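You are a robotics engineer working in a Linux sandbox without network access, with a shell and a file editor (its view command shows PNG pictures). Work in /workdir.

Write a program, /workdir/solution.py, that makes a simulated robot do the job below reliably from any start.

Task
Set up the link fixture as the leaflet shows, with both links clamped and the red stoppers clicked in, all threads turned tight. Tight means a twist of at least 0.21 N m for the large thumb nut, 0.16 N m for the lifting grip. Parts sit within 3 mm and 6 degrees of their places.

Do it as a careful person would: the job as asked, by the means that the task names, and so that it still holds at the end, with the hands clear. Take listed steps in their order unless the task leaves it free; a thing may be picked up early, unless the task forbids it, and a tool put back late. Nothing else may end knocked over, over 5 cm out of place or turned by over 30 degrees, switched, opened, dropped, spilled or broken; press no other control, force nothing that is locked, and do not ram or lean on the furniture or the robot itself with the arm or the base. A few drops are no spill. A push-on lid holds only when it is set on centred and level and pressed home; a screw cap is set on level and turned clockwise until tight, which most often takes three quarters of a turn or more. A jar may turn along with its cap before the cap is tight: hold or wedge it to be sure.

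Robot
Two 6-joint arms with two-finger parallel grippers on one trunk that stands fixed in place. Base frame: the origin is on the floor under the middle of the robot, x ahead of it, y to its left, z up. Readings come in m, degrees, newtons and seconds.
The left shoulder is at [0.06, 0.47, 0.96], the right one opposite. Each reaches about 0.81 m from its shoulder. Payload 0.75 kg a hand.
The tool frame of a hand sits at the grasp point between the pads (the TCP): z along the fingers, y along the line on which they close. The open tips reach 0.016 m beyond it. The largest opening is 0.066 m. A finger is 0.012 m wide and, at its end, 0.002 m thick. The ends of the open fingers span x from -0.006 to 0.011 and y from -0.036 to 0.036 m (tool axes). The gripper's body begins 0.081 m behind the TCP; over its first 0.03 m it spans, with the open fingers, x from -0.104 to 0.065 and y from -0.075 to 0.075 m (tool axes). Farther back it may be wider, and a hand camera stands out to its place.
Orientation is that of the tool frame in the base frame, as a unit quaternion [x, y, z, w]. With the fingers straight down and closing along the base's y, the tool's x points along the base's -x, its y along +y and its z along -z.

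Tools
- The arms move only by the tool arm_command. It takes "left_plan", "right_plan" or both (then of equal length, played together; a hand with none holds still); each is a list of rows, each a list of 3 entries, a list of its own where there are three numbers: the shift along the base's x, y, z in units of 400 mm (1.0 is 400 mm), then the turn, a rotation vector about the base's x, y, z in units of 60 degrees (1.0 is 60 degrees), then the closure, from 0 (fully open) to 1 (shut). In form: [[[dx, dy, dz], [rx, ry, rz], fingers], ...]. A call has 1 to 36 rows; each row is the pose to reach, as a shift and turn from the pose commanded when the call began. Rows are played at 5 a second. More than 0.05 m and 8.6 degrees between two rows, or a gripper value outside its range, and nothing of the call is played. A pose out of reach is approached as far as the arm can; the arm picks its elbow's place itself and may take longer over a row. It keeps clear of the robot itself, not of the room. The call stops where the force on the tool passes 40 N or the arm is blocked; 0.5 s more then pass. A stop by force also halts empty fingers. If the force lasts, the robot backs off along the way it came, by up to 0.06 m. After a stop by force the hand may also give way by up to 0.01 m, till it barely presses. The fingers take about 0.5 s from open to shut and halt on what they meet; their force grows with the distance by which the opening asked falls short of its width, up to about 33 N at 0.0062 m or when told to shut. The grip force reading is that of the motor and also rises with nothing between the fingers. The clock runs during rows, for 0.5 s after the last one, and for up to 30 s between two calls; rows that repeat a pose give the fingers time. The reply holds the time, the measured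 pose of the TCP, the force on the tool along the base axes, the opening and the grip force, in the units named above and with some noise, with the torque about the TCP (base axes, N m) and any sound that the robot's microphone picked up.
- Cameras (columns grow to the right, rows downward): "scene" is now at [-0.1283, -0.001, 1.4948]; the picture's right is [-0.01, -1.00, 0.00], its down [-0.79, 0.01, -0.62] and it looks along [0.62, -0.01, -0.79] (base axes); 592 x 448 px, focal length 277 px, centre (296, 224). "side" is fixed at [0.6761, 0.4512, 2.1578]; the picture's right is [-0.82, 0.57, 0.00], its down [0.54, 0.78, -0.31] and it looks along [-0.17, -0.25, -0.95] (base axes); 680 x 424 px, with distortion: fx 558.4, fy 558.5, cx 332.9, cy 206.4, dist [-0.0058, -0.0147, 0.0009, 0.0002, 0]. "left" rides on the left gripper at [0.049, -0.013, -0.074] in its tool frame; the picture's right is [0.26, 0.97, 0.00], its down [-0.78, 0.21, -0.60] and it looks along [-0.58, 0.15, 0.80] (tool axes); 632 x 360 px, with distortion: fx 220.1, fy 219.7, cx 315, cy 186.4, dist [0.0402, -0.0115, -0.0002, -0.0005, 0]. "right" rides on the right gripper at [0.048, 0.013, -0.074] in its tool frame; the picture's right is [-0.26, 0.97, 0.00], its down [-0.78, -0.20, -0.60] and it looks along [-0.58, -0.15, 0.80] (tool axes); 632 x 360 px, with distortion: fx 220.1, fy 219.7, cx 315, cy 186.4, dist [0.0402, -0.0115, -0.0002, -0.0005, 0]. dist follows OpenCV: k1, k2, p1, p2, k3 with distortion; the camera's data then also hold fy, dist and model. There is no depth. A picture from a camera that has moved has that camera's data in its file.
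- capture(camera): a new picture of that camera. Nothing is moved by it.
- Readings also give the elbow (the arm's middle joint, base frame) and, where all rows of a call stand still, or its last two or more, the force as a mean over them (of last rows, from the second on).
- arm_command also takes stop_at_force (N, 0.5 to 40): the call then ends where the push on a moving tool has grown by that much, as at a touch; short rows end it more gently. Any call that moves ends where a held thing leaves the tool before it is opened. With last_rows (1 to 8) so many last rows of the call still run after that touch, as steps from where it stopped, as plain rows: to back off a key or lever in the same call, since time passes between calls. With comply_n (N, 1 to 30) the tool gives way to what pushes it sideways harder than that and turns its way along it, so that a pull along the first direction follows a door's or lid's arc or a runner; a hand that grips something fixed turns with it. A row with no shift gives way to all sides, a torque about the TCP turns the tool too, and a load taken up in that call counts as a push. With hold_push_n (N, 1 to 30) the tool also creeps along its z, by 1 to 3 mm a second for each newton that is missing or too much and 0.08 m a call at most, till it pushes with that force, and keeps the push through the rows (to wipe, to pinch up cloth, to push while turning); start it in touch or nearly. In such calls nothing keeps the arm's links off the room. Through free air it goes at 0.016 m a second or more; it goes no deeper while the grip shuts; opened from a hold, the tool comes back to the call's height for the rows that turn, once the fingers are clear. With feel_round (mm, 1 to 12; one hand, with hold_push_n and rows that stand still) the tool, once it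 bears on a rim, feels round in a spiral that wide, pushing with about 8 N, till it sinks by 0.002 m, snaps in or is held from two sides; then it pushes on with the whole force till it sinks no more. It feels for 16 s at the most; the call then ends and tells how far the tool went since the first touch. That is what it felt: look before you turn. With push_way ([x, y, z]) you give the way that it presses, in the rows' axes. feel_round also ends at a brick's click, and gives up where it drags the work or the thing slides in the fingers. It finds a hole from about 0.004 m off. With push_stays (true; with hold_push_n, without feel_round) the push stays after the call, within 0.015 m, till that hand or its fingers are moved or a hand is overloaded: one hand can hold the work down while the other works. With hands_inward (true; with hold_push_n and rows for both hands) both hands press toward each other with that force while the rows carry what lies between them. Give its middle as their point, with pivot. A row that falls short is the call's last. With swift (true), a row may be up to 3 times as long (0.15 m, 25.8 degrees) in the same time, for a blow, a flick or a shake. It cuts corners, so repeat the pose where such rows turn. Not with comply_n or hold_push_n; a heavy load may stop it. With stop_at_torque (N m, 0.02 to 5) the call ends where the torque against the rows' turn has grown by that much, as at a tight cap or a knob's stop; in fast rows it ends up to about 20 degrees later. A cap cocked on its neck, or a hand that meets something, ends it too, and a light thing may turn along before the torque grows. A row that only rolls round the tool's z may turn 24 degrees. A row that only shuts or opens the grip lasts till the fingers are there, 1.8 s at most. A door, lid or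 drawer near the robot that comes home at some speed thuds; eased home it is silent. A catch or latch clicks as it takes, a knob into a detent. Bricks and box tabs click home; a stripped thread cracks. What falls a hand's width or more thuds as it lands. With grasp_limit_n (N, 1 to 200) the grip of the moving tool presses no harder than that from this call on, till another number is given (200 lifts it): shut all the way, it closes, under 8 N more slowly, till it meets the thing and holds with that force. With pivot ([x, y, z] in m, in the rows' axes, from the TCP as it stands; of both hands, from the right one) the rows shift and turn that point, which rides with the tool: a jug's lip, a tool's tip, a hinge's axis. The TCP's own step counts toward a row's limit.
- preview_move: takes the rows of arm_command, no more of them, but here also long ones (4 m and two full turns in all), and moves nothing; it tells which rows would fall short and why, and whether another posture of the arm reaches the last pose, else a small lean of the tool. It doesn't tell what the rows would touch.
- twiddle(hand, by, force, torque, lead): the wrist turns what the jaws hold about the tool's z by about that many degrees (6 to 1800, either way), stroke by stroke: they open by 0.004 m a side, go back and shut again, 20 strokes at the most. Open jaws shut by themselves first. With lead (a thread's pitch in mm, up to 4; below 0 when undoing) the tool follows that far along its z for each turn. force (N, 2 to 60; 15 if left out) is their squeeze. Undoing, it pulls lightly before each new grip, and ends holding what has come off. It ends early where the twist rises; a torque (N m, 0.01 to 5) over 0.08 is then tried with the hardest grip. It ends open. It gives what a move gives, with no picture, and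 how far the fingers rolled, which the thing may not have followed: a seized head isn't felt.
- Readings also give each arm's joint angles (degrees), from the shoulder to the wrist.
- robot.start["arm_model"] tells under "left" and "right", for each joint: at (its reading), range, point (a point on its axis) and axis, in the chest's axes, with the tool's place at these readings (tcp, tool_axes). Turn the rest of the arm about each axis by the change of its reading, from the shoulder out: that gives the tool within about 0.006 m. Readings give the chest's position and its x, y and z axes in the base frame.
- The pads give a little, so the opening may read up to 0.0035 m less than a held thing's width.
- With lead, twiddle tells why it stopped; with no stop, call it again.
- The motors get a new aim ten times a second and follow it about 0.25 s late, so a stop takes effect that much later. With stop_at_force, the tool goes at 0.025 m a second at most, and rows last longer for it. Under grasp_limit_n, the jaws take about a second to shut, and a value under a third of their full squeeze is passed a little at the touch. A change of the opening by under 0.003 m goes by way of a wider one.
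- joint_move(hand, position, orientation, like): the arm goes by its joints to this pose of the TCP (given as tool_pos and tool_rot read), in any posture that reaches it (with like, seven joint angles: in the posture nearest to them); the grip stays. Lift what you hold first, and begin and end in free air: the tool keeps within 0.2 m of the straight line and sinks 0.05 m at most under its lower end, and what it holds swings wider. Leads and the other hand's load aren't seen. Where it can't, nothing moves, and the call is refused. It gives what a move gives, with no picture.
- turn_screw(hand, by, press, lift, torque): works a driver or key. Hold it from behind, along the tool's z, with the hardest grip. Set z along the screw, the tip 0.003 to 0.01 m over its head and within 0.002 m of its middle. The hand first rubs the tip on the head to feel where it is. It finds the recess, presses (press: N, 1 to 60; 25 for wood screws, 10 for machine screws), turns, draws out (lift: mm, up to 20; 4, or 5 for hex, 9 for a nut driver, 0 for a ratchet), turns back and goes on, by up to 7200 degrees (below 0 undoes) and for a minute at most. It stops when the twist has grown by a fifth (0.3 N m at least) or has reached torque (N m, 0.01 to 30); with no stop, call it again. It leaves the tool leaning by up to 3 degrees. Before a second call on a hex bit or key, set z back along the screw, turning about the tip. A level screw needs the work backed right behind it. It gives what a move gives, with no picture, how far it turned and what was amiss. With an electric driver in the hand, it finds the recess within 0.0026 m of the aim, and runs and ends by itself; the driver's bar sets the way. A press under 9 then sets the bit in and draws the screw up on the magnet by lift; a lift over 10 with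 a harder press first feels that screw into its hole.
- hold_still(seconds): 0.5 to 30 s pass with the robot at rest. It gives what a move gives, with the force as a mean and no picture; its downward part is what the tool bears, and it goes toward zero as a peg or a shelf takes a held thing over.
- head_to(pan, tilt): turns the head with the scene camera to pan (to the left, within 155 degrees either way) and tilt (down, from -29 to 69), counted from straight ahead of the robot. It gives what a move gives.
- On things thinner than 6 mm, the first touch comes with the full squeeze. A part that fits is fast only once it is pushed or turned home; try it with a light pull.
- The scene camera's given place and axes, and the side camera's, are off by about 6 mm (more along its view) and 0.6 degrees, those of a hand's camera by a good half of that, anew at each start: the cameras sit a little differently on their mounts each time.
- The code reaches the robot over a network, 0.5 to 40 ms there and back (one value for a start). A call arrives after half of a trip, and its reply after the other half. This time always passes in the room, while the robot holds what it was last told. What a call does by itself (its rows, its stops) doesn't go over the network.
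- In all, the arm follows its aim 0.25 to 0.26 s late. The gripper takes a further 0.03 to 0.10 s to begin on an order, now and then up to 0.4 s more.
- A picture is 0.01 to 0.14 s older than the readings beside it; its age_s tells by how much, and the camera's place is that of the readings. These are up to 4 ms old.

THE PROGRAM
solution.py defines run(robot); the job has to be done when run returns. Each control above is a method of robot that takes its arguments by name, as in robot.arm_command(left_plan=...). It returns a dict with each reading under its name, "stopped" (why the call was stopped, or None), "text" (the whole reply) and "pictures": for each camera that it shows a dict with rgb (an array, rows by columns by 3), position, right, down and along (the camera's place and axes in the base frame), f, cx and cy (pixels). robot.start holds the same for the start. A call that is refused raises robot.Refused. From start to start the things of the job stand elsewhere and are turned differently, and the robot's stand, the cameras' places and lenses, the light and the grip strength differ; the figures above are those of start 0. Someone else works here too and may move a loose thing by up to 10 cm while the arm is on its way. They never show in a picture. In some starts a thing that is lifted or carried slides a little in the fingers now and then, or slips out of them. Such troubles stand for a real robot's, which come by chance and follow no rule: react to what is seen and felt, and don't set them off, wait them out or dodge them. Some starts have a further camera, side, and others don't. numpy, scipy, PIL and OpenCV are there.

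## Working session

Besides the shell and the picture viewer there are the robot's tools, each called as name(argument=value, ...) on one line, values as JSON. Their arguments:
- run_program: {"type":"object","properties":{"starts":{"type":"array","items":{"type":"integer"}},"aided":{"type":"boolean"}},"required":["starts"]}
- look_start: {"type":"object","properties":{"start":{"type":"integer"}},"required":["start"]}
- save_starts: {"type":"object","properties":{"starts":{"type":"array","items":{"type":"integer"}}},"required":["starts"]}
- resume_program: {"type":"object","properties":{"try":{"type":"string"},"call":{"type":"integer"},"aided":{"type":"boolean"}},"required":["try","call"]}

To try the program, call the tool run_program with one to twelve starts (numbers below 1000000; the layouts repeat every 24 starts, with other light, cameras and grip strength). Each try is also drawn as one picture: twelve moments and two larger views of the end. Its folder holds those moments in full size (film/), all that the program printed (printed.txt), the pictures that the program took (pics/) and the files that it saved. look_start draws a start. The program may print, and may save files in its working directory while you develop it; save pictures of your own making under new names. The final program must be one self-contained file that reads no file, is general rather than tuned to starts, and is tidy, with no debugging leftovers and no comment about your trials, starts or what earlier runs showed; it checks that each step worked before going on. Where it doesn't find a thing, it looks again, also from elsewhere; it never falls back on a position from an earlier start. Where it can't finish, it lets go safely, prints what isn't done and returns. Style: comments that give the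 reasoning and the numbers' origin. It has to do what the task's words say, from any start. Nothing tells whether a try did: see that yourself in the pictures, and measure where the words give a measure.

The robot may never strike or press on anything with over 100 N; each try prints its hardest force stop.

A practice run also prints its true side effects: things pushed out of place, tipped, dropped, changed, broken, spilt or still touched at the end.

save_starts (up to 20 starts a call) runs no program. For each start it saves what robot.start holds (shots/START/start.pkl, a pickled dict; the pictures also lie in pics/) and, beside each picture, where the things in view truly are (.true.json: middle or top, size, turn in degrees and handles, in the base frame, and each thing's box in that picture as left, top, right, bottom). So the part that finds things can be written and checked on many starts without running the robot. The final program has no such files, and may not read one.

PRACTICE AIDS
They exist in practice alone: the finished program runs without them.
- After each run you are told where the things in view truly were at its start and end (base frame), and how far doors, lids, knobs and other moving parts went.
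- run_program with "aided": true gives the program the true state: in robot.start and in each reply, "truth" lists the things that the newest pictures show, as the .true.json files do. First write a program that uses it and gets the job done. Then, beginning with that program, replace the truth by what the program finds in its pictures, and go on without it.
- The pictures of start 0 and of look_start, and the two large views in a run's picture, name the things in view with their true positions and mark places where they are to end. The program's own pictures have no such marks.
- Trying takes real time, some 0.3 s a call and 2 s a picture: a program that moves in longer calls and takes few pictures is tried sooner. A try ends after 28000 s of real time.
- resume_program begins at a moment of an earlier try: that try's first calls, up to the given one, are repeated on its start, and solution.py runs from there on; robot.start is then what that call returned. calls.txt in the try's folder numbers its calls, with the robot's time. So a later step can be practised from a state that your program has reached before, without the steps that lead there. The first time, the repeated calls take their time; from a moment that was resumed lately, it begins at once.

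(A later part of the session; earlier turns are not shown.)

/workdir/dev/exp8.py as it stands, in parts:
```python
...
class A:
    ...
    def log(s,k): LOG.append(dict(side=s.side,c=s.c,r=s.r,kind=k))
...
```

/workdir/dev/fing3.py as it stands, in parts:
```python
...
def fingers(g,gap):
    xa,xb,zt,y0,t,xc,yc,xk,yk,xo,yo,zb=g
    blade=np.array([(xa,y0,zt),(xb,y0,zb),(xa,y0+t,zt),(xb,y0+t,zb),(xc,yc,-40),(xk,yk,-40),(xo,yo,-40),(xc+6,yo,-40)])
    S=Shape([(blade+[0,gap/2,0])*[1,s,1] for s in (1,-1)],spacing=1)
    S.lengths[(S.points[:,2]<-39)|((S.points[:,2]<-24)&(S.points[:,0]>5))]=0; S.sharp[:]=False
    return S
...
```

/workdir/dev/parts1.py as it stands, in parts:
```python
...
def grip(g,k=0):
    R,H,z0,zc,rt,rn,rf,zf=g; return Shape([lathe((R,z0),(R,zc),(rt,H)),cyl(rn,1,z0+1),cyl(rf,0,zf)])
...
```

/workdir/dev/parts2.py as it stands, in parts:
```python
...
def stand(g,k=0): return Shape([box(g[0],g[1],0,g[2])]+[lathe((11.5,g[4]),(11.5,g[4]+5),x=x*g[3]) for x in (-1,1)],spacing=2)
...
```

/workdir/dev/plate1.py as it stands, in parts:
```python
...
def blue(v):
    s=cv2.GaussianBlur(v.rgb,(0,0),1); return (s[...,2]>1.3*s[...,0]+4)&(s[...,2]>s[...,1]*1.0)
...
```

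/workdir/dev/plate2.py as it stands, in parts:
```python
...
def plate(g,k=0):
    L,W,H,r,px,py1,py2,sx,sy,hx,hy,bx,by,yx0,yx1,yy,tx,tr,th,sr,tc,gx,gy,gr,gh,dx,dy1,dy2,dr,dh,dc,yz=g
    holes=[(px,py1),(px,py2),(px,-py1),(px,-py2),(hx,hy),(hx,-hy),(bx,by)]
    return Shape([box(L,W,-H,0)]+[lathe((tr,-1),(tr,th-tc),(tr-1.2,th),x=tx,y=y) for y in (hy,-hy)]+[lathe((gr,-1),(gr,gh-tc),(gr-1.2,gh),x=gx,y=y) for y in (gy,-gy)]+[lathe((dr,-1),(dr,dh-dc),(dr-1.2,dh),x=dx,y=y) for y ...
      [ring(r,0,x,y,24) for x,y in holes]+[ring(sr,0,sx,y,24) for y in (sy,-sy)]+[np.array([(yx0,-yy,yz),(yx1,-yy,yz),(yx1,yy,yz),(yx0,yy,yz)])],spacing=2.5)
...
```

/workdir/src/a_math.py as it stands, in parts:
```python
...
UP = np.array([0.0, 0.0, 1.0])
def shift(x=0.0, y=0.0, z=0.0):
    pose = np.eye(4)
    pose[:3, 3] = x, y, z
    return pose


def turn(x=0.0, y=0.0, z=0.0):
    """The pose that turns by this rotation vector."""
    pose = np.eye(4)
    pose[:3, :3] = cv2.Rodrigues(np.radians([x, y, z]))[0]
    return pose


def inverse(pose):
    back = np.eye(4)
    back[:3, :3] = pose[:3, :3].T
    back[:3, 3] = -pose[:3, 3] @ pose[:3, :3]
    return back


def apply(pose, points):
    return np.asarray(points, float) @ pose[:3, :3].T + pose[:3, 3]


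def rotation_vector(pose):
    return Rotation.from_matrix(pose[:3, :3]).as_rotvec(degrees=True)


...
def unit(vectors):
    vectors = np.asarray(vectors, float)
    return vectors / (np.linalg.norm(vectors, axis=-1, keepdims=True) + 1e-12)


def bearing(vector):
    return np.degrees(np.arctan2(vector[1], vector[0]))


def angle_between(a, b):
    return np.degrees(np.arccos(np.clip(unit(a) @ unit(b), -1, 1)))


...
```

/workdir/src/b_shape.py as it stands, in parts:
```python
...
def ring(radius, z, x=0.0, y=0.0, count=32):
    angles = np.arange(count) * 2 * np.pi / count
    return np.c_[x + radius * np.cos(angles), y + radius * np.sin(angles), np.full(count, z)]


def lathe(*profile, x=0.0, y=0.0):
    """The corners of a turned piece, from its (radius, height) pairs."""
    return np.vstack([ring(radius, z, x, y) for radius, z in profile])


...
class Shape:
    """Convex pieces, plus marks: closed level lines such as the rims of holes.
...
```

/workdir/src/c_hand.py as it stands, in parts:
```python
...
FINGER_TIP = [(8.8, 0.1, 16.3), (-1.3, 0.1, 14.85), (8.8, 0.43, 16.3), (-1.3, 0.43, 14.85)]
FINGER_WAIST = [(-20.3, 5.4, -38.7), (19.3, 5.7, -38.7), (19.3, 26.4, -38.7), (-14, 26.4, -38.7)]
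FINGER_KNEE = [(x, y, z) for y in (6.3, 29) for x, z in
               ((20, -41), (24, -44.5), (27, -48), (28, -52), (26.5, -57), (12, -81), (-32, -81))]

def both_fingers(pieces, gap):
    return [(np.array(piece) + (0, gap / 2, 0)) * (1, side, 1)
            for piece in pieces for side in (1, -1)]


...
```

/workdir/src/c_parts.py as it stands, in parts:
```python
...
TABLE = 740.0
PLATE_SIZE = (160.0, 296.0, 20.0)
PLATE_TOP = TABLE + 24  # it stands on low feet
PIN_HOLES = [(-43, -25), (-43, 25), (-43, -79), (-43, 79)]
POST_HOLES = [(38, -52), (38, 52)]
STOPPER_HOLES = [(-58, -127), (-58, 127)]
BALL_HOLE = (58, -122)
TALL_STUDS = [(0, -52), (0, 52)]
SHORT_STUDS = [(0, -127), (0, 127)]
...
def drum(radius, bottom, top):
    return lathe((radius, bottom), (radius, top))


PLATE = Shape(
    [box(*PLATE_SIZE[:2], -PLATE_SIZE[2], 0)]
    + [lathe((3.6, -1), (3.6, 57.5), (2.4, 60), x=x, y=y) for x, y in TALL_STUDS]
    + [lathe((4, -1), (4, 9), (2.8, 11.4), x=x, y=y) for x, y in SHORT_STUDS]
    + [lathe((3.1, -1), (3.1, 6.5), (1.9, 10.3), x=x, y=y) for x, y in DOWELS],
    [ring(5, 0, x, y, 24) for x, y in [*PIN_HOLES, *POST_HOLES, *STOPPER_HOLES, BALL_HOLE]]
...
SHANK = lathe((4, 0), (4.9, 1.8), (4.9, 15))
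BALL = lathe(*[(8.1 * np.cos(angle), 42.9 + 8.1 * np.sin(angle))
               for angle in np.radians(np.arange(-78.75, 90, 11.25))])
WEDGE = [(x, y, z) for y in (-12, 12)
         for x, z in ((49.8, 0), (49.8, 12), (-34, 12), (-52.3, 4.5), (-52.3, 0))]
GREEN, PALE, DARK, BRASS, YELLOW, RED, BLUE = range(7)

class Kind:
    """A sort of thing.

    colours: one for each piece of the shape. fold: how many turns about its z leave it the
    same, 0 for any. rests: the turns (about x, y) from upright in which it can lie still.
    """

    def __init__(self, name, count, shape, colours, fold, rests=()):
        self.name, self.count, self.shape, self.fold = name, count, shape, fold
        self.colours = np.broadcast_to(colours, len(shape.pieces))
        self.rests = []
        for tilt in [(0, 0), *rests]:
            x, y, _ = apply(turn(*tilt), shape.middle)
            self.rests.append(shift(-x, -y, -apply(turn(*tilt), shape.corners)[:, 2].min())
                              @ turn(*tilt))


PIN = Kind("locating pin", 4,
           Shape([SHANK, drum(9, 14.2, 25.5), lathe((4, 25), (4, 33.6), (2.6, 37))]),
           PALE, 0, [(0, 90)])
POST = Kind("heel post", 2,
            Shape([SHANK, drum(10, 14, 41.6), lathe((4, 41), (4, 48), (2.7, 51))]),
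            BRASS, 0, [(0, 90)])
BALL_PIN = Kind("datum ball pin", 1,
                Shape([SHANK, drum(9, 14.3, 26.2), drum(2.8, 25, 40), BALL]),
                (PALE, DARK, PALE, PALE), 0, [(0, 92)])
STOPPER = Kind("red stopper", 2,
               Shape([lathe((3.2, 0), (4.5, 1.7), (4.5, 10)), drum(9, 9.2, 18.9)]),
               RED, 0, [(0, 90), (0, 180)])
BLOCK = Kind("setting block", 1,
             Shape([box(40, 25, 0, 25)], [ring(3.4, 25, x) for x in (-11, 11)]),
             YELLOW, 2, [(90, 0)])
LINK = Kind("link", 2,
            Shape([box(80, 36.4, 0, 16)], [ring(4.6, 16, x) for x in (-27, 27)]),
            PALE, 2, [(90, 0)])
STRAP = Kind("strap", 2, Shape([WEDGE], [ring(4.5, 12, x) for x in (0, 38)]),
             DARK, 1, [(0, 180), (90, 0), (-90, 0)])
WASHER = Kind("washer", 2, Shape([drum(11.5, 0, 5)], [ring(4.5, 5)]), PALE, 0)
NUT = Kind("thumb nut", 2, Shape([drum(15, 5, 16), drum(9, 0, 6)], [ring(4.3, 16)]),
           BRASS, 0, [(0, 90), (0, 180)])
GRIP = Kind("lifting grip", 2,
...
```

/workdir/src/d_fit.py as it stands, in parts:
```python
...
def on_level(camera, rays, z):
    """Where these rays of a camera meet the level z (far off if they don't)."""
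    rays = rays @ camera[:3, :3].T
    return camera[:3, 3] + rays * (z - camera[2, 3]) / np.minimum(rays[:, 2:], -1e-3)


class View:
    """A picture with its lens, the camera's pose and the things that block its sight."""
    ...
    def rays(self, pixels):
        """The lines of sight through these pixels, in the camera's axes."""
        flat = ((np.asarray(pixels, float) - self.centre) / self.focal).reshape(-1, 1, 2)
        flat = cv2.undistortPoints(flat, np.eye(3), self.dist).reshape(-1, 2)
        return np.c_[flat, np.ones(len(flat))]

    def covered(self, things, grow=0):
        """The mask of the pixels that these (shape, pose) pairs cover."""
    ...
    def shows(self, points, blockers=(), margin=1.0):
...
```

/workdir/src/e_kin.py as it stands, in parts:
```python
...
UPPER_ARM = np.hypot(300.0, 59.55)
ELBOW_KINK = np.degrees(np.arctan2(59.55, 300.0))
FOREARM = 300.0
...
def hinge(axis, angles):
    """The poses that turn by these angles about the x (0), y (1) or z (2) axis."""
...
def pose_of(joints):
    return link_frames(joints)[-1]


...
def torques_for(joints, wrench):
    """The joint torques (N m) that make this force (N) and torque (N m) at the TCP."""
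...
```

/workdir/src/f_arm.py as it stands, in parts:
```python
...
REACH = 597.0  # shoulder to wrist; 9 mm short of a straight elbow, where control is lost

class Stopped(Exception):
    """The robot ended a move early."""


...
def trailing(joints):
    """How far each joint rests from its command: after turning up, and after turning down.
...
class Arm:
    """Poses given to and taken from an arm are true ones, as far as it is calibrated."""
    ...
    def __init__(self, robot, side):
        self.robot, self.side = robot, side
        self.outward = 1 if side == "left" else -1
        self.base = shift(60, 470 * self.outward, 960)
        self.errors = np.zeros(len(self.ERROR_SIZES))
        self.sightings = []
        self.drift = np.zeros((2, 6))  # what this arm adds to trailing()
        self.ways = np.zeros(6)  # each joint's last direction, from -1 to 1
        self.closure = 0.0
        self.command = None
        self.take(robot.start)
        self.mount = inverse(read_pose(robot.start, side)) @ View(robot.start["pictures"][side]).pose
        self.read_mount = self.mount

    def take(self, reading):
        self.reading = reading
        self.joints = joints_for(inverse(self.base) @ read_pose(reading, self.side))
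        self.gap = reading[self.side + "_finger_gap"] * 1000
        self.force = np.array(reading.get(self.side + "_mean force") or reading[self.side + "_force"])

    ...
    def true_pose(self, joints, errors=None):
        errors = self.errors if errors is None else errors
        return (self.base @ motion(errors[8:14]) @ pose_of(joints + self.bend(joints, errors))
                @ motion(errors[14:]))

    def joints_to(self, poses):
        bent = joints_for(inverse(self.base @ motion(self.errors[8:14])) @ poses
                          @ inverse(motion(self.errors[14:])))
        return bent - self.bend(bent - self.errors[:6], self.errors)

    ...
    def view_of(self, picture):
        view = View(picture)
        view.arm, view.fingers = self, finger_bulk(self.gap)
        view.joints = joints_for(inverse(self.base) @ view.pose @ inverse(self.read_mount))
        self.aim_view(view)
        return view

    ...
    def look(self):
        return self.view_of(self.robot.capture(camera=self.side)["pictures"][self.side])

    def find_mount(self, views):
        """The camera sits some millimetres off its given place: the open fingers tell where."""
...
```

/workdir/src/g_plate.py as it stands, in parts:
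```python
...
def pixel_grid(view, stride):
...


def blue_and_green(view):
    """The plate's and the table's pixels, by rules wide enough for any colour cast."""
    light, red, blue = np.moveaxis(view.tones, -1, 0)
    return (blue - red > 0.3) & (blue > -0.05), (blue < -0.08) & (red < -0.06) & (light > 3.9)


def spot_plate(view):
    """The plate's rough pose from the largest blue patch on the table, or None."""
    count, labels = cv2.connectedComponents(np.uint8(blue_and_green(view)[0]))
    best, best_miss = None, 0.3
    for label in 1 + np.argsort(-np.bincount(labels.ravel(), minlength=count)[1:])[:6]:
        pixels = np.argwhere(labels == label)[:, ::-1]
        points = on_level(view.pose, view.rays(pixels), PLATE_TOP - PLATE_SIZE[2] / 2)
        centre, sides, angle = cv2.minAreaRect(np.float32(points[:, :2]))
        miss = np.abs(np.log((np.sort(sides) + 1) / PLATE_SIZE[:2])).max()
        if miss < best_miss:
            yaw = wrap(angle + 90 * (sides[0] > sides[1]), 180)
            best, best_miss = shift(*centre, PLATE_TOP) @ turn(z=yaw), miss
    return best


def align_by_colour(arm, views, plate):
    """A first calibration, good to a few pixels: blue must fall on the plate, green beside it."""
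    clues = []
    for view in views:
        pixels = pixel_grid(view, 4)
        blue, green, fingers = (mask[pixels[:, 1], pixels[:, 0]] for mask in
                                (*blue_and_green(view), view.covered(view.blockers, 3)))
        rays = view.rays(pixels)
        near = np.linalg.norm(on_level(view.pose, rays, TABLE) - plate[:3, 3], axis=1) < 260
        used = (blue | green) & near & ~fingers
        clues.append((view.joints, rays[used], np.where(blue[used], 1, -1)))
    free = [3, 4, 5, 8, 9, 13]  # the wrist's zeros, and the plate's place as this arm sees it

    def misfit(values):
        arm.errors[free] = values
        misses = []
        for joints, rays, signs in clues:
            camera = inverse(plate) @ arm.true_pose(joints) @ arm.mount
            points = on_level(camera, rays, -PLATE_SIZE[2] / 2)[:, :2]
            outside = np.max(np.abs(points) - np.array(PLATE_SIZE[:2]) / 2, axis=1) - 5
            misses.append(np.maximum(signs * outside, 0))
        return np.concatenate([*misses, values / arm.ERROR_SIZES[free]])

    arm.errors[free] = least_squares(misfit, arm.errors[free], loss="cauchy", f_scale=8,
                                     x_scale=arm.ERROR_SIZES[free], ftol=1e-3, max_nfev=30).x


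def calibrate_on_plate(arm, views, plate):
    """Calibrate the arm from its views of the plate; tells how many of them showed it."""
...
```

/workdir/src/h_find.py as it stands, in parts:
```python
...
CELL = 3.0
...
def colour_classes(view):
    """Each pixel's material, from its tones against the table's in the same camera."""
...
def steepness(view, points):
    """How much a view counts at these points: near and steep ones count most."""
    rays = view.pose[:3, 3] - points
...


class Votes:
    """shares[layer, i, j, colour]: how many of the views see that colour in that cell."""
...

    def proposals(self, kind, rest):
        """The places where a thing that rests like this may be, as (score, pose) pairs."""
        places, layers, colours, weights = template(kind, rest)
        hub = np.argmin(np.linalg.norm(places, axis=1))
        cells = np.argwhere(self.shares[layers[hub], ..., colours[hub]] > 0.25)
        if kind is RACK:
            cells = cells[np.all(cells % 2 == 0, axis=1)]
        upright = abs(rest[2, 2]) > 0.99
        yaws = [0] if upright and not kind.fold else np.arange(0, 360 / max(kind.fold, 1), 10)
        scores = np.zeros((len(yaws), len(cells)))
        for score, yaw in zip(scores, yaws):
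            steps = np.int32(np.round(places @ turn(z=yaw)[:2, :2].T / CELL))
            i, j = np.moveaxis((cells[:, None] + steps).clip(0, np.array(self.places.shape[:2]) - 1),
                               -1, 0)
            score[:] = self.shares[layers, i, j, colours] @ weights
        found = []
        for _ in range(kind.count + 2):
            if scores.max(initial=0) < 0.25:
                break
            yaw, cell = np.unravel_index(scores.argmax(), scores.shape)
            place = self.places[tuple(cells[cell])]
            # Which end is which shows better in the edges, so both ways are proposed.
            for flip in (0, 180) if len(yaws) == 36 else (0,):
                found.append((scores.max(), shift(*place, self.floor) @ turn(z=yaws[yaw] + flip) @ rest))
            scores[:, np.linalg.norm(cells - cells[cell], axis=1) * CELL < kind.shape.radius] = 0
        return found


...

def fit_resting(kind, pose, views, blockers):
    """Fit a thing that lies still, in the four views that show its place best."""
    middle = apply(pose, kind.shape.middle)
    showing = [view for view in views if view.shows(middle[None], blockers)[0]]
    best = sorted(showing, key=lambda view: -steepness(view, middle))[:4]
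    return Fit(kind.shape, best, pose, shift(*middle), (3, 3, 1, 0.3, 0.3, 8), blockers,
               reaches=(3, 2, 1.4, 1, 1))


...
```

View /workdir/pics/a.png

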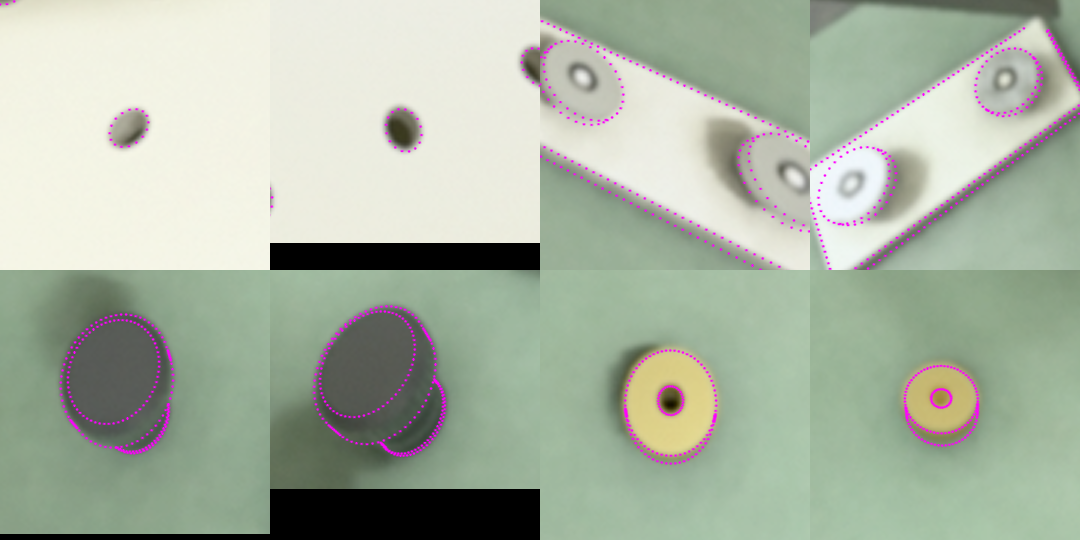

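```bash
cd /workdir/src; python - <<'E'
s=open('c_parts.py').read()
s=s.replace('TABLE + 24','TABLE + 23')
s=s[:s.index('class Kind:')]+'''class Kind:
    """A sort of thing.

    colours: one for each piece of the shape. fold: how many turns about its z leave it the
    same, 0 for any. rests: the turns (about x, y) from upright in which it can lie still.
    grips: where the pads may hold it, as poses whose y is the line on which they close.
    """

    def __init__(self, name, count, shape, colours, fold, rests=(), grips=(), pad=PAD):
        self.name, self.count, self.shape, self.fold = name, count, shape, fold
        self.colours = np.broadcast_to(colours, len(shape.pieces))
        self.grips, self.pad = grips, pad
        self.rests = []
        for tilt in [(0, 0), *rests]:
            x, y, _ = apply(turn(*tilt), shape.middle)
            self.rests.append(shift(-x, -y, -apply(turn(*tilt), shape.corners)[:, 2].min())
                              @ turn(*tilt))


# A grip lies some 9 mm over the face that the part is set down on, so the tips stay clear.
PIN = Kind("locating pin", 4,
           Shape([SHANK, drum(9, 14.2, 25.5), lathe((4, 25), (4, 33.6), (2.6, 37))]),
           PALE, 0, [(0, 90)], [shift(z=22.5)])
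POST = Kind("heel post", 2,
            Shape([SHANK, drum(10, 14, 41.6), lathe((4, 41), (4, 48), (2.7, 51))]),
            BRASS, 0, [(0, 90)], [shift(z=28)])
BALL_PIN = Kind("datum ball pin", 1,
                Shape([SHANK, drum(9, 14.3, 26.2), drum(2.8, 25, 40), BALL]),
                (PALE, DARK, PALE, PALE), 0, [(0, 92)], [shift(z=22.8)])
STOPPER = Kind("red stopper", 2,
               Shape([lathe((3.2, 0), (4.5, 1.7), (4.5, 10)), drum(9, 9.2, 18.9)]),
               RED, 0, [(0, 90), (0, 180)], [shift(z=17)])
BLOCK = Kind("setting block", 1,
             Shape([box(40, 25, 0, 25)], [ring(3.4, 25, x) for x in (-11, 11)]),
             YELLOW, 2, [(90, 0)], [shift(z=14), shift(z=14) @ turn(z=90)])
LINK = Kind("link", 2,
            Shape([box(80, 36.4, 0, 16)], [ring(4.6, 16, x) for x in (-27, 27)]),
            PALE, 2, [(90, 0)], [shift(x, 0, 10) for x in (0, -12, 12, -24, 24)])
STRAP = Kind("strap", 2, Shape([WEDGE], [ring(4.5, 12, x) for x in (0, 38)]),
             DARK, 1, [(0, 180), (90, 0), (-90, 0)],
             [shift(x, 0, 9) @ turn(z=way) for x in (0, -16, 16) for way in (0, 180)])
# The washer is so low that only a corner of each fingertip can hold it.
WASHER = Kind("washer", 2, Shape([drum(11.5, 0, 5)], [ring(4.5, 5)]),
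              PALE, 0, [], [shift(z=3.4)], pad=(6.0, 0.0, 14.0))
NUT = Kind("thumb nut", 2, Shape([drum(15, 5, 16), drum(9, 0, 6)], [ring(4.3, 16)]),
           BRASS, 0, [(0, 90), (0, 180)], [shift(z=12)])
GRIP = Kind("lifting grip", 2,
            Shape([lathe((15, 35.2), (15, 46.5), (12.2, 50)), drum(10, 1, 36),
                   drum(10.8, 0, 11.3)]),
            DARK, 0, [(0, 83), (0, 180)], [shift(z=41)])
PARTS = [PIN, POST, BALL_PIN, STOPPER, BLOCK, LINK, STRAP, WASHER, NUT, GRIP]

# These stay where they are. The washers wait on the two pegs of the stand.
FIXTURE = Kind("plate", 1, PLATE, BLUE, 1)
RACK = Kind("rack", 1, Shape([box(144, 144, 0, 18)], spacing=2.5), PALE, 4)
STAND = Kind("washer stand", 1, Shape([box(94, 40, 0, 8)], spacing=2.5), PALE, 2)
STAND_PEGS = [shift(x, 0, 16) for x in (-28, 28)]
FULL_STAND = Kind("washer stand with its washers", 1,
                  Shape(STAND.shape.pieces + [apply(peg, WASHER.shape.corners) for peg in STAND_PEGS],
                        spacing=2.5), PALE, 2)


class Thing:
    def __init__(self, kind, pose):
        self.kind, self.shape, self.pose = kind, kind.shape, pose
        self.seat = None

    @property
    def middle(self):
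        return apply(self.pose, self.shape.middle)

    def distance(self, points):
        """The least distance of these points from the thing; negative if one is inside."""
        local = apply(inverse(self.pose), points)
        near = np.all((local > self.shape.corners.min(0) - 40)
                      & (local < self.shape.corners.max(0) + 40), axis=1)
        return self.shape.distance(local[near]).min(initial=40.0)


class Seat:
    """A part's place on the plate. entry: how far over it the part meets its hole or peg."""

    def __init__(self, kind, place, height, entry, yaw=0):
        self.kind, self.entry = kind, entry
        self.pose = shift(*place, height) @ turn(z=yaw)
        self.name = f"{kind.name} at x {place[0]}, y {place[1]} mm on the plate"


# The leaflet's steps 2 to 10, in its order.
SEATS = [
    *(Seat(PIN, hole, -14, 14) for hole in PIN_HOLES),
    *(Seat(POST, hole, -14, 14) for hole in POST_HOLES),
    Seat(BLOCK, (58, 118), 0, 10.3, yaw=90),
    Seat(BALL_PIN, BALL_HOLE, -14, 14),
    *(Seat(STOPPER, hole, -9, 9) for hole in STOPPER_HOLES),
    *(Seat(LINK, (-43, y), 12, 11, yaw=90) for _, y in TALL_STUDS),
    *(Seat(STRAP, stud, 28, 32) for stud in TALL_STUDS),
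    *(Seat(WASHER, stud, 40, 20) for stud in TALL_STUDS),
    *(Seat(NUT, stud, 45, 15) for stud in TALL_STUDS),
    *(Seat(GRIP, stud, 0, 11.4) for stud in SHORT_STUDS),
]


'''
open('c_parts.py','w').write(s)
s=open('c_hand.py').read()
s=s.replace('''

def both_fingers''','''WIDEST = 66.0
PAD = (3.5, 0.0, 11.0)  # the middle of the pad's last centimetre
# The gripper's body as the robot's description gives it: its front face and its far corners.
BODY = np.array([(x, y, -81) for x in np.linspace(-104, 65, 26) for y in np.linspace(-75, 75, 23)]
                + [(x, y, -150) for x in (-104, 65) for y in (-75, 75)])


def both_fingers''',1)
s+='''ONE_FINGER = Shape([FINGER_TIP + FINGER_WAIST, FINGER_WAIST + FINGER_KNEE], spacing=3).points


def hand_points(gap):
    return np.vstack([*both_fingers([ONE_FINGER], gap), BODY])


'''
open('c_hand.py','w').write(s)
s=open('a_math.py').read()
s+='''def raised(pose, height):
    return shift(z=height) @ pose


def line(start, end, stride):
    """The poses after start on a straight way to end; 6 mm of stride allow one degree."""
    move, rotation = (end - start)[:3, 3], rotation_vector(inverse(start) @ end)
    count = int(max(np.linalg.norm(move), 6 * np.linalg.norm(rotation)) / stride) + 1
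    return [shift(*move * share) @ start @ turn(*rotation * share)
            for share in np.arange(1, count + 1) / count]


'''
open('a_math.py','w').write(s)
s=open('f_arm.py').read()
s=s.replace('''        self.drift = np.zeros((2, 6))  # what this arm adds to trailing()
        self.ways = np.zeros(6)  # each joint's last direction, from -1 to 1
''','''        self.bias = np.zeros(3)  # where descents have lately ended off their aim, in waist axes
        self.load = np.zeros((0, 3))  # the corners of what it holds, in the tool frame
        self.fences = []  # the things that are too tall to pass over
''')
s=s.replace('''

class Stopped''','''CRUISE = PLATE_TOP + 78  # the lowest point of hand and load in transit: 18 mm over the studs


class Stopped''',1)
s=s.rstrip('\n')+'''

    def sync(self):
        """Rows count from a commanded pose that no reading tells; a joint move sets it anew."""
        self.command = self.joints - trailing(self.joints).mean(0)
        pose = self.base @ pose_of(self.command)
        self.take(self.robot.joint_move(
            hand=self.side, position=list(pose[:3, 3] / 1000),
            orientation=list(Rotation.from_matrix(pose[:3, :3]).as_quat())))

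    def play(self, commands, swift=False, **options):
        """Send these joint commands as rows, in as many calls as the limits ask for."""
        longest = np.array([48, 8.3]) * (3 if swift else 1)
        while commands:
            origin, steps = pose_of(self.command), [np.zeros((2, 3))]
            while commands and len(steps) < 32 and np.linalg.norm(steps[-1][1]) < 150:
                self.command, *commands = commands
                pose = pose_of(self.command)
                step = np.array([(pose - origin)[:3, 3], rotation_vector(pose @ inverse(origin))])
                count = int(np.max(np.linalg.norm(step - steps[-1], axis=1) / longest)) + 1
                steps.extend(np.linspace(steps[-1], step, count + 1)[1:])
            rows = [[list(move / 400), list(rotation / 60), self.closure]
                    for move, rotation in steps[1:]]
            reply = self.robot.arm_command(**{self.side + "_plan": rows}, swift=swift, **options)
            self.take(reply)
            if reply["stopped"] or "out of reach" in reply["text"]:
                self.sync()
                raise Stopped(reply["stopped"] or "a pose was out of reach")

    def follow(self, poses, push=np.zeros(6), settle=1, **options):
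        """Move through these poses, each joint's command leading by its friction and sag.

        push: a force and torque to bear on with, by way of the joints' give.
        """
        # Less of a turn than this, a quarter of a millimetre at the tool, is left undone.
        least = np.array([0.02, 0.02, 0.04, 0.08, 0.07, 0.1])
        before, ways, commands = self.joints, np.zeros(6), []
        for joints in self.joints_to(np.array(poses)):
            ways = np.clip(ways + (joints - before) / least, -1, 1)
            up, down = trailing(joints)
            commands.append(joints - (up + down) / 2 - ways * (up - down) / 2
                            + self.GIVE * torques_for(joints, push))
            before = joints
        self.play(commands + commands[-1:] * settle, **options)

    def straight(self, goal, stride):
        """A straight way with a short first row, in which the joints take up their slack."""
        way = line(self.pose, goal, stride)
        return line(self.pose, way[0], 1.0)[:1] + way

    def move(self, goal, stride=8.0, **options):
        self.follow(self.straight(goal, stride), **options)

    def descend(self, goal, stride=5.0, free=True, **options):
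        """Come down onto a pose. Descents err alike, so each free one corrects the next."""
        waist = hinge(2, self.joints_to(goal)[0])[:3, :3]
        self.move(shift(*-waist @ self.bias) @ goal, stride, **options)
        if free:
            self.bias += 0.5 * np.clip((self.pose - goal)[:3, 3] @ waist, -3, 3)

    def drawn_in(self, pose, by):
        return shift(*by * unit((self.base - pose)[:2, 3])) @ pose

    def reach_to(self, poses):
        bend = np.radians(self.joints_to(poses)[..., 2] - ELBOW_KINK)
        return np.sqrt(UPPER_ARM ** 2 + FOREARM ** 2 + 2 * UPPER_ARM * FOREARM * np.cos(bend))

    def aloft(self, pose):
        """The pose lifted over all that stands on the table, in reach and off the fences."""
        points = np.vstack([hand_points(WIDEST), self.load])
        pose = raised(pose, max(0, CRUISE - apply(pose, points)[:, 2].min()))
        for _ in range(40):
            if self.reach_to(pose) <= REACH and all(
                    fence.distance(apply(pose, points)) > 12 for fence in self.fences):
                break
            pose = self.drawn_in(pose, 4)
        return pose

    def travel(self, goal, gap=None):
        """Up, across by the joints, which keeps them in their ranges, and down again."""
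        start, end = self.aloft(self.pose), self.aloft(goal)
        first, last = self.joints_to(np.array([start, end]))
        count = int(np.max(np.abs(last - first) / (4, 4, 7, 7, 7, 7))) + 1
        across = [self.aloft(pose) for pose in self.true_pose(np.linspace(first, last, count + 1))]
        way = self.straight(start, 25) + across + line(end, goal, 20)
        if gap is not None:
            self.closure = 1 - gap / WIDEST
        self.bias *= 0.5
        self.follow(way)

    def set_gap(self, gap, **options):
        self.closure = 1 - gap / WIDEST
        self.play([self.command] * 2, **options)


'''
open('f_arm.py','w').write(s)
E
cat > i_plan.py <<'E'
# ----------------------------------------------------------------------------
# Planning. The plate is too far for upright fingers, so the hand leans about
# the line on which it closes. Where no one grasp suits both ends of a part's
# way, the part is set down in between: to change hands, heading or its upper side.
# ----------------------------------------------------------------------------

OPEN_BY = (14.0, 9.0, 6.0)  # how much wider than the part the fingers open, as room allows


def upright(pose):
    return pose[2, 2] > 0.95


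def twins(kind, pose):
    """The turns about its own axis that leave a thing looking the same and its grips level."""
    stride = 360 / kind.fold if kind.fold else 10 if abs(pose[2, 2]) > 0.95 else 180
    return hinge(2, np.arange(0, 360, stride))


class Grasp:
    """An arm's hold on a kind of part; tool is the tool's pose in the part's frame."""

    def __init__(self, arm, kind, grip, lean):
        self.arm, self.grip, self.lean = arm, grip, lean
        self.tool = grip @ turn(y=180 - lean) @ shift(*-np.array(kind.pad))
        self.width = np.ptp(apply(inverse(grip), kind.shape.corners)[:, 1])


def strain(arm, tools):
    """The cost of these tool poses: endless outside the joints' ranges, least when easy."""
    waist, _, elbow, forearm, wrist, roll = np.moveaxis(arm.joints_to(tools), -1, 0)
    reach = np.maximum(arm.reach_to(tools), arm.reach_to(raised(tools, 35)))
    lean = np.degrees(np.arctan2(-tools[..., 2, 0], -tools[..., 2, 2]))
    # A straight wrist is singular; beyond 50 degrees of lean the body hangs under the fingers.
    possible = ((reach < REACH - 2) & (elbow < 135) & (wrist > 20) & (wrist < 120)
                & (np.abs(waist) < 100) & (np.abs(forearm) < 100) & (np.abs(roll) < 165)
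                & (np.abs(lean) < 52) & (np.abs(tools[..., 2, 1]) < 0.1))
    cost = ((lean - 15) / 30) ** 2 + (roll / 130) ** 2 + (np.maximum(reach - 565, 0) / 40) ** 2
    return np.where(possible, cost, np.inf)


def clearance(tool, gap, obstacles):
    """The room that the hand has at this pose and on its way down to it.

    Faces that lie just under the fingertips don't count: the height is held by touch.
    """
    points = apply(tool, hand_points(gap))
    lowest = points[:, 2].min()
    if min([lowest - TABLE, *(thing.distance(points) for thing in obstacles)]) < -0.5:
        return -1.0
    points[:, 2] = np.maximum(points[:, 2], apply(tool, FINGER_TIP)[:, 2].min() + 8)
    swept = np.vstack([points + height * UP for height in (0, 12, 30, 70)])
    return min([apply(tool, BODY)[:, 2].min() - TABLE,
                *(thing.distance(swept) for thing in obstacles)])


def crowding(room):
    return np.inf if room < 1.5 else max(0.0, 7 - room) ** 2 / 12


class Handling:
    """A grasp on a part that lies at one of its stations, in the given pose."""

    def __init__(self, station, pose, grasp, cost):
        self.station, self.pose, self.grasp, self.cost = station, pose, grasp, cost
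        self.checked = False


def cheapest_chain(handlings, goal):
    """The cheapest row of pick, put, pick, put ... that leads from station 0 to goal."""
    stations = {0: (0.0, [])}
    for _ in range(4):
        held = {}
        for pick in handlings:
            cost, chain = stations.get(pick.station, (np.inf, None))
            cost += pick.cost + 2.5  # each further grasp is a risk of its own
            if cost < held.get(pick.grasp, (np.inf,))[0]:
                held[pick.grasp] = cost, [*chain, pick]
        for put in handlings:
            cost, chain = held.get(put.grasp, (np.inf, None))
            if cost + put.cost < stations.get(put.station, (np.inf,))[0]:
                stations[put.station] = cost + put.cost, [*chain, put]
    return stations.get(goal, (np.inf, None))


def plan_way(arms, thing, goal, spots, obstacles):
    """The cost and the handlings that bring a thing to the goal pose, by way of these spots."""
    kind = thing.kind
    stations = [thing.pose, goal]
    for rest in kind.rests[:1] if upright(thing.pose) else kind.rests:
        round_about = not kind.fold and abs(rest[2, 2]) > 0.95
        for yaw in [0] if round_about else np.arange(0, 360 / max(kind.fold, 1), 20):
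            stations += [shift(*spot, TABLE) @ turn(z=yaw) @ rest for spot in spots]
    leans = range(-50, 51, 5) if upright(thing.pose) else range(-180, 180, 5)
    handlings = []
    for arm in arms:
        grasps = [Grasp(arm, kind, grip, lean) for grip in kind.grips for lean in leans]
        tools = np.array([grasp.tool for grasp in grasps])
        off_middle = np.array([abs(grasp.grip[0, 3]) for grasp in grasps]) / 60
        for station, pose in enumerate(stations):
            poses = pose @ twins(kind, pose)
            costs = strain(arm, poses[:, None] @ tools) + off_middle
            handlings += [Handling(station, poses[i], grasps[j], costs[i, j])
                          for i, j in np.argwhere(np.isfinite(costs))]
    # Room is slow to reckon, so only the handlings of the best chain so far are checked.
    while True:
        cost, chain = cheapest_chain(handlings, 1)
        unchecked = [handling for handling in chain or () if not handling.checked]
        if not unchecked:
            return cost, chain
        for handling in unchecked:
            handling.checked = True
            handling.cost += crowding(clearance(handling.pose @ handling.grasp.tool,
                                                handling.grasp.width + OPEN_BY[-1], obstacles))


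E
python - <<'E'
s=open('h_find.py').read()
s=s[:s.index('def fit_resting')]+'''def best_views(views, point, blockers):
    showing = [view for view in views if view.shows(point[None], blockers)[0]]
    return sorted(showing, key=lambda view: -steepness(view, point))[:4]


def fit_resting(kind, pose, views, blockers, start=None):
    """Fit a thing that lies still: it may be a little elsewhere, but hardly higher or tilted."""
    middle = apply(pose, kind.shape.middle)
    nearest = min([np.linalg.norm(view.pose[:3, 3] - middle) for view in views], default=300)
    first = max(3, 700 / nearest)  # 3 mm, in pixels
    fit = Fit(kind.shape, views, pose, shift(*middle), (4, 4, 1, 0.4, 0.4, 8), blockers, start,
              reaches=(first, 0.7 * first, 2, 1.4, 1, 0.8))
    fit.merit = fit.match - 0.01 * fit.step[2] ** 2
    return fit


def find_things(views, votes, wanted, known, on_table):
    """The things of the wanted kinds (one entry for each) that these views show."""
    blockers = [(thing.shape, thing.pose) for thing in known]
    judged = []
    for kind in dict.fromkeys(wanted):
        for rest in kind.rests:
            for score, pose in votes.proposals(kind, rest, on_table):
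                showing = best_views(views, apply(pose, kind.shape.middle), blockers)
                fit = fit_resting(kind, pose, showing, blockers)
                if fit.match > 0.25:
                    judged.append((score + fit.merit + 0.1 * (rest is kind.rests[0]),
                                   Thing(kind, fit.pose)))
    wanted, found = list(wanted), []
    for merit, thing in sorted(judged, key=lambda entry: -entry[0]):
        if merit > 0.75 and thing.kind in wanted and not any(
                overlap(thing, other) for other in [*known, *found]):
            wanted.remove(thing.kind)
            found.append(thing)
            thing.merit = merit, max([m for m, t in judged if t is not thing and overlap(t, thing)], default=0)  #DBG
    return found


def overlap(thing, other):
    """Whether two things would share space, or one would hover over the other."""
    if np.linalg.norm((thing.middle - other.middle)[:2]) < 12 and other.kind in PARTS:
        return True
    return any(a.distance(apply(b.pose, [b.shape.middle, *b.shape.points[::5]])) < -2.5
               for a, b in ((thing, other), (other, thing)))


'''
s=s.replace('''    def proposals(self, kind, rest):
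        """The places where a thing that rests like this may be, as (score, pose) pairs."""''','''    def proposals(self, kind, rest, allowed):
        """The allowed cells where a thing may rest like this, as (score, pose) pairs."""''')
s=s.replace("np.argwhere(self.shares[layers[hub], ..., colours[hub]] > 0.25)","np.argwhere(allowed & (self.shares[layers[hub], ..., colours[hub]] > 0.25))")
open('h_find.py','w').write(s)
s=open('g_plate.py').read()
a=s.index('def blue_and_green'); b=s.index('def spot_plate')
s=s[:a]+'''def table_tones(views):
    """The table's tones in one camera: most of what lies round the table's middle is table."""
    tones = []
    for view in views:
        pixels = pixel_grid(view, 6)
        x, y, _ = on_level(view.pose, view.rays(pixels), TABLE).T
        column, row = pixels[(np.abs(x - 530) < 170) & (np.abs(y) < 520)].T
        tones.append(view.tones[row, column][~view.covered(view.blockers, 3)[row, column]])
    return np.median(np.vstack(tones), axis=0)


'''+s[b:]
s=s.replace('''    count, labels = cv2.connectedComponents(np.uint8(blue_and_green(view)[0]))''','''    _, red, blue = np.moveaxis(view.tones, -1, 0)
    count, labels = cv2.connectedComponents(np.uint8((blue - red > 0.3) & (blue > -0.05)))''')
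s=s.replace('''        blue, green, fingers = (mask[pixels[:, 1], pixels[:, 0]] for mask in
                                (*blue_and_green(view), view.covered(view.blockers, 3)))
''','''        colours, fingers = (image[pixels[:, 1], pixels[:, 0]] for image in
                            (colour_classes(view), view.covered(view.blockers, 3)))
''').replace("(blue | green) & near","np.isin(colours, (BLUE, GREEN)) & near").replace("np.where(blue[used], 1, -1)","np.where(colours[used] == BLUE, 1, -1)")
open('g_plate.py','w').write(s)
E
cat > j_bench.py <<'E'
# ----------------------------------------------------------------------------
# The bench: what is where, and the looks that keep this up to date.
# ----------------------------------------------------------------------------

class Trouble(Exception):
    """A step didn't work out; the hands are free to try again."""


# Where each hand looks from, as (heading, radius, height, lean, yaw) from the left shoulder;
# mirrored for the right. Together they show each place on the table from three sides or more.
SURVEY = [(2, 360, -10, -10, 0), (-28, 370, -10, -5, 0), (-56, 420, -10, 0, 0),
          (-58, 540, -10, 5, 20), (-42, 560, -10, 10, 0), (-22, 530, -10, 5, 0),
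          (0, 510, -10, 0, 0), (2, 470, -10, 0, -70), (-14, 540, -10, 0, -105),
          (-38, 540, -20, 0, -105), (-60, 560, -10, 10, 70), (-25, 450, -10, 5, 75)]
PARKED = (0, 320, 30, 0, 0)


def post(arm, heading, radius, height, lean, yaw):
    return (arm.base @ turn(z=heading * arm.outward) @ shift(radius, 0, height)
            @ turn(z=yaw * arm.outward) @ turn(y=180 - lean))


def largest_patch(mask):
    count, labels = cv2.connectedComponents(np.uint8(mask))
    return labels == 1 + np.argmax(np.bincount(labels.ravel(), minlength=max(count, 2))[1:])


def square(side):
    return np.ones((round(side / CELL) // 2 * 2 + 1,) * 2)


class Bench:
    def __init__(self, robot):
        self.robot = robot
        self.arms = [Arm(robot, side) for side in ("left", "right")]
        self.things = []
        self.plate = None
        self.working = None

    @property
    def loose(self):
        return [thing for thing in self.things if thing.kind in PARTS and not thing.seat]

    def others(self, thing):
        return [other for other in self.things if other is not thing]

    def blockers(self, thing):
        return [(other.shape, other.pose) for other in self.others(thing)]

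    def engage(self, arm):
        """Only one arm is out over the table at a time; the other waits before its shoulder."""
        if self.working not in (None, arm):
            self.working.travel(post(self.working, *PARKED))
        self.working = arm

    def look_from(self, arm, poses):
        self.engage(arm)
        views = []
        for pose in poses:
            arm.travel(arm.aloft(pose), gap=WIDEST)
            views.append(arm.look())
        return views

    def find_plate(self):
        for pan, tilt in ((0, 50), (15, 42), (-15, 42)):
            self.robot.head_to(pan=pan, tilt=tilt)
            pose = spot_plate(View(self.robot.capture(camera="scene")["pictures"]["scene"]))
            if pose is not None:
                return Thing(FIXTURE, pose)
        raise Trouble("the fixture plate wasn't seen")

    def survey(self):
        """Calibrate both arms on the plate, and find all that is on the table."""
        for arm in self.arms:
            arm.sync()
            arm.travel(post(arm, *PARKED), gap=WIDEST)
        self.plate = self.find_plate()
        views = []
        for arm in self.arms:
            # Low, leaning looks at the plate add the postures in which the work is done.
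            over = raised(self.plate.pose @ shift(-40, 70 * arm.outward), 95)
            heading = bearing((over - arm.base)[:2, 3])
            close = [over @ turn(z=heading + yaw) @ turn(y=180 - lean)
                     for yaw, lean in ((35, 30), (0, 12), (-35, 30))]
            own = self.look_from(arm, [post(arm, *place) for place in SURVEY] + close)
            arm.find_mount(own[:3])
            arm.table_tones = table_tones(own[:len(SURVEY)])
            if calibrate_on_plate(arm, own, self.plate.pose) < 3:
                raise Trouble(f"the {arm.side} hand's camera didn't make out the plate")
            views += own
        self.chart(views)

    def chart(self, views):
        """Make out the table, the leaflet and all loose things from the survey's views."""
        votes = Votes(views, (250, -620), (880, 760), TABLE)
        green = votes.shares[0, ..., GREEN] > 0.5
        self.table_edge = cv2.convexHull(np.float32(votes.places[largest_patch(green)]))
        on_table = self.on_table(votes.places, 10)
        behind = votes.places[..., 0] > self.plate.middle[0] + PLATE_SIZE[0] / 2 + 35
        bulky = cv2.morphologyEx(np.uint8(on_table & behind & ~green), cv2.MORPH_OPEN, square(40))
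        self.things = [self.plate]
        if bulky.any():
            # The leaflet is 250 mm high and leans back by more than 50 mm.
            foot = cv2.boxPoints(cv2.minAreaRect(np.float32(votes.places[largest_patch(bulky)])))
            self.fence("leaflet", [(x + lean, y, TABLE + z) for x, y in foot
                                   for lean, z in ((0, 0), (50, 260))])
        # A wall may stand a hand's breadth beside the table.
        self.fence("wall", box(1200, 200, 0, 1500) + (600, self.table_edge[..., 1].max() + 120, 0))
        wanted = [kind for kind in PARTS for _ in range(kind.count) if kind is not WASHER]
        for thing in find_things(views, votes, [RACK, FULL_STAND, *wanted], self.things,
                                 on_table & (bulky == 0)):
            if thing.kind is FULL_STAND:
                self.things += [Thing(WASHER, thing.pose @ peg) for peg in STAND_PEGS]
                thing = Thing(STAND, thing.pose)
            self.things.append(thing)

    def fence(self, name, corners):
        self.things.append(Thing(Kind(name, 1, Shape([corners], spacing=100), PALE, 1), np.eye(4)))
        for arm in self.arms:
            arm.fences.append(self.things[-1])

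    def on_table(self, places, margin):
        sides = ConvexHull(self.table_edge[:, 0]).equations
        return np.max(places @ sides[:, :2].T + sides[:, 2], axis=-1) < -margin

    def free_spots(self, thing):
        """Some roomy places on the table, well apart, where a part can wait."""
        places = np.mgrid[300:620:15.0, -400:560:15.0].reshape(2, -1).T
        places = places[self.on_table(places, thing.shape.radius + 20)]
        room = np.min([other.shape.distance(apply(inverse(other.pose), np.insert(places, 2, z, axis=1)))
                       for other in self.others(thing) for z in (TABLE + 6, TABLE + 18)], axis=0)
        farthest = np.max([np.linalg.norm(places - arm.base[:2, 3], axis=1) for arm in self.arms],
                          axis=0)
        room -= thing.shape.radius
        liking = np.where(room > 8, np.minimum(room, 45) - 0.1 * farthest, -np.inf)
        spots = []
        while len(spots) < 6 and liking.max(initial=-np.inf) > -np.inf:
            spots.append(places[liking.argmax()])
            liking[np.linalg.norm(places - spots[-1], axis=1) < 80] = -np.inf
        return spots

    def plan(self, thing, seat):
        return plan_way(self.arms, thing, self.plate.pose @ seat.pose, self.free_spots(thing),
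                        self.others(thing))


E
cd ../dev; export OMP_NUM_THREADS=1 OPENBLAS_NUM_THREADS=1; cat > det3.py <<'E'
from lib import *
class R: pass
def load(s):
    run=f'/workdir/runs/008_start{s}'; r=R(); r.start=pickle.load(open(run+'/start.pkl','rb')); L=pickle.load(open(run+'/log.pkl','rb'))
    P=lambda c:[l['r']['pictures'][c] for l in L if l.get('cap')==c]
    b=Bench(r); b.plate=Thing(FIXTURE,spot_plate(View(P('scene')[0]))); V=[]
    for a in b.arms:
        vs=[a.view_of(p) for p in P(a.side)]; a.find_mount(vs[:3]); a.table_tones=table_tones(vs); calibrate_on_plate(a,vs,b.plate.pose); V+=vs
    b.chart(V); return b,V
if __name__=='__main__':
  for s in map(int,sys.argv[1:]):
    t=time.time(); b,V=load(s); print(s,len(b.loose),round(time.time()-t,1),' | '.join('%s %d %d t%d %.2f/%.2f'%(th.kind.name[-6:],*th.middle[:2],angle_between(th.pose[:3,2],UP),*th.merit) for th in b.things if hasattr(th,'merit') and (th.merit[0]<1.1 or th.merit[0]-th.merit[1]<0.1 or not upright(th.pose))))
    for seat in SEATS:
        t=time.time(); c=[(b.plan(th,seat),th) for th in b.loose if th.kind is seat.kind]
        if not c: continue
        (cost,ch),th=min(c,key=lambda e:e[0][0]); th.seat=seat; th.pose=b.plate.pose@seat.pose
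        print('%s %.1f %s (%.0fs);'%(seat.kind.name[-5:],cost,ch and ' '.join('%s%d'%(h.grasp.arm.side[0],h.grasp.lean) for h in ch[::2]),time.time()-t),end=' ',flush=True)
    print()
E
(timeout 500 python det3.py 3 6 8 > o1.txt 2>&1 &  timeout 500 python det3.py 12 14 20 >o2.txt 2>&1; wait); cat o1.txt o2.txt
```

```text
3 19 11.5 g grip 666 -213 t0 1.07/0.00 | ng pin 429 226 t0 1.06/0.00
g pin 2.5 l15 (0s); g pin 2.5 l15 (0s); g pin 3.1 l25 (0s); g pin 2.5 l15 (0s);  post 4.8 l40 (0s);  post 4.4 l40 (0s); block 2.8 l20 (0s); opper 2.5 r15 (0s); opper 2.6 l10 (0s); link 3.6 l20 (0s); link 3.4 l0 (0s); strap 7.3 r20 l35 (0s); strap 5.7 r15 l15 (0s); asher 3.4 l30 (0s); asher 5.0 r15 l15 (0s); b nut 3.7 r30 (0s); b nut 5.0 r15 l15 (0s);  grip 2.7 r20 (0s);  grip 5.2 r25 l15 (0s); 
6 20 11.7 ng pin 569 208 t89 1.19/1.14 | strap 405 -184 t0 1.11/1.02 | ll pin 683 99 t0 0.98/0.59
g pin 2.8 l25 (1s); g pin 2.6 l15 (1s); g pin 4.7 l35 (1s); g pin 11.8 l100 l50 (1s);  post 4.0 r35 (0s);  post 3.3 l30 (0s); block 5.5 r15 l25 (0s); l pin 9.1 l40 r25 (0s); opper 4.6 l40 (0s); opper 2.5 l15 (0s); link 5.4 l30 (0s); link 3.6 l10 (0s); strap 4.3 r30 (1s); strap 6.7 r20 l25 (0s); asher 2.9 r25 (0s); asher 5.2 r15 l20 (0s); b nut 2.9 r25 (0s); b nut 3.0 l25 (0s);  grip 2.5 r15 (0s);  grip 5.0 r15 l15 (0s); 
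8 20 11.2 topper 413 263 t179 1.47/1.00 | mb nut 452 -190 t0 1.09/0.61
g pin 2.5 l15 (1s); g pin 2.5 l15 (1s); g pin 2.7 l10 (1s); g pin 3.7 l30 (0s);  post 2.5 l15 (0s);  post 3.5 l30 (0s); block 3.1 l20 (0s); l pin 3.6 l25 (0s); opper 2.5 l15 (16s); opper inf None (16s); link 3.2 l0 (0s); link 3.4 l0 (0s); strap 2.8 l10 (0s); strap inf None (0s); asher 2.5 l15 (0s); asher 2.6 l20 (0s); b nut 5.0 r15 l15 (0s); b nut 5.0 r15 l15 (0s);  grip 2.5 l15 (0s);  grip 2.7 l25 (0s); 
12 20 11.8 strap 669 -157 t0 1.15/1.09 | l post 527 483 t89 1.02/0.95
g pin 2.6 l20 (0s); g pin 2.5 l15 (0s); g pin 3.5 l25 (0s); g pin 3.6 l30 (0s);  post 4.5 l40 (0s);  post 7.9 l50 (0s); block 5.2 r10 l20 (0s); l pin 6.1 l25 r30 (0s); opper 3.3 l30 (0s); opper 2.5 l15 (0s); link 3.8 r25 (0s); link 3.3 l0 (0s); strap 5.4 r40 (0s); strap inf None (0s); asher 3.8 r30 (0s); asher 5.0 r15 l15 (0s); b nut 3.1 l30 (0s); b nut 5.1 r10 l15 (0s);  grip 2.6 r20 (0s);  grip 3.7 l35 (0s); 
14 20 11.8 ng pin 701 117 t0 1.04/0.00
g pin 2.9 l20 (0s); g pin 2.5 l15 (0s); g pin 4.3 l40 (0s); g pin 6.3 l50 (0s);  post 4.0 r35 (1s);  post 3.2 l25 (0s); block 5.8 r10 l25 (0s); l pin 6.1 l30 r25 (0s); opper 4.8 l40 (0s); opper 2.6 l10 (0s); link 5.7 l30 (0s); link 3.5 l15 (0s); strap 4.2 r30 (0s); strap 4.0 l20 (0s); asher 2.9 r25 (0s); asher 5.1 r15 l20 (0s); b nut 3.3 r25 (0s); b nut 5.2 r10 l20 (0s);  grip 2.5 r15 (0s);  grip 5.1 r10 l15 (0s); 
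20 19 11.1 l post 691 263 t89 1.13/1.07 |  block 380 -164 t0 0.81/0.72
g pin 2.8 l25 (1s); g pin 2.5 l15 (0s); g pin 4.1 l30 (0s); g pin 2.6 l10 (0s);  post 6.3 l15 r35 (1s);  post 11.7 l115 l50 (1s); block 5.7 l45 (0s); opper 4.6 l40 (0s); opper 2.6 l10 (0s); link 3.7 r20 (0s); link 4.0 l20 (0s); strap 7.1 r-20 (0s); strap 5.8 r15 l25 (0s); asher 2.9 r25 (0s); asher 5.1 r15 l20 (0s); b nut 2.9 r25 (0s); b nut 5.1 r15 l20 (0s);  grip 2.5 r15 (0s);  grip 5.0 r15 l15 (0s); 
```

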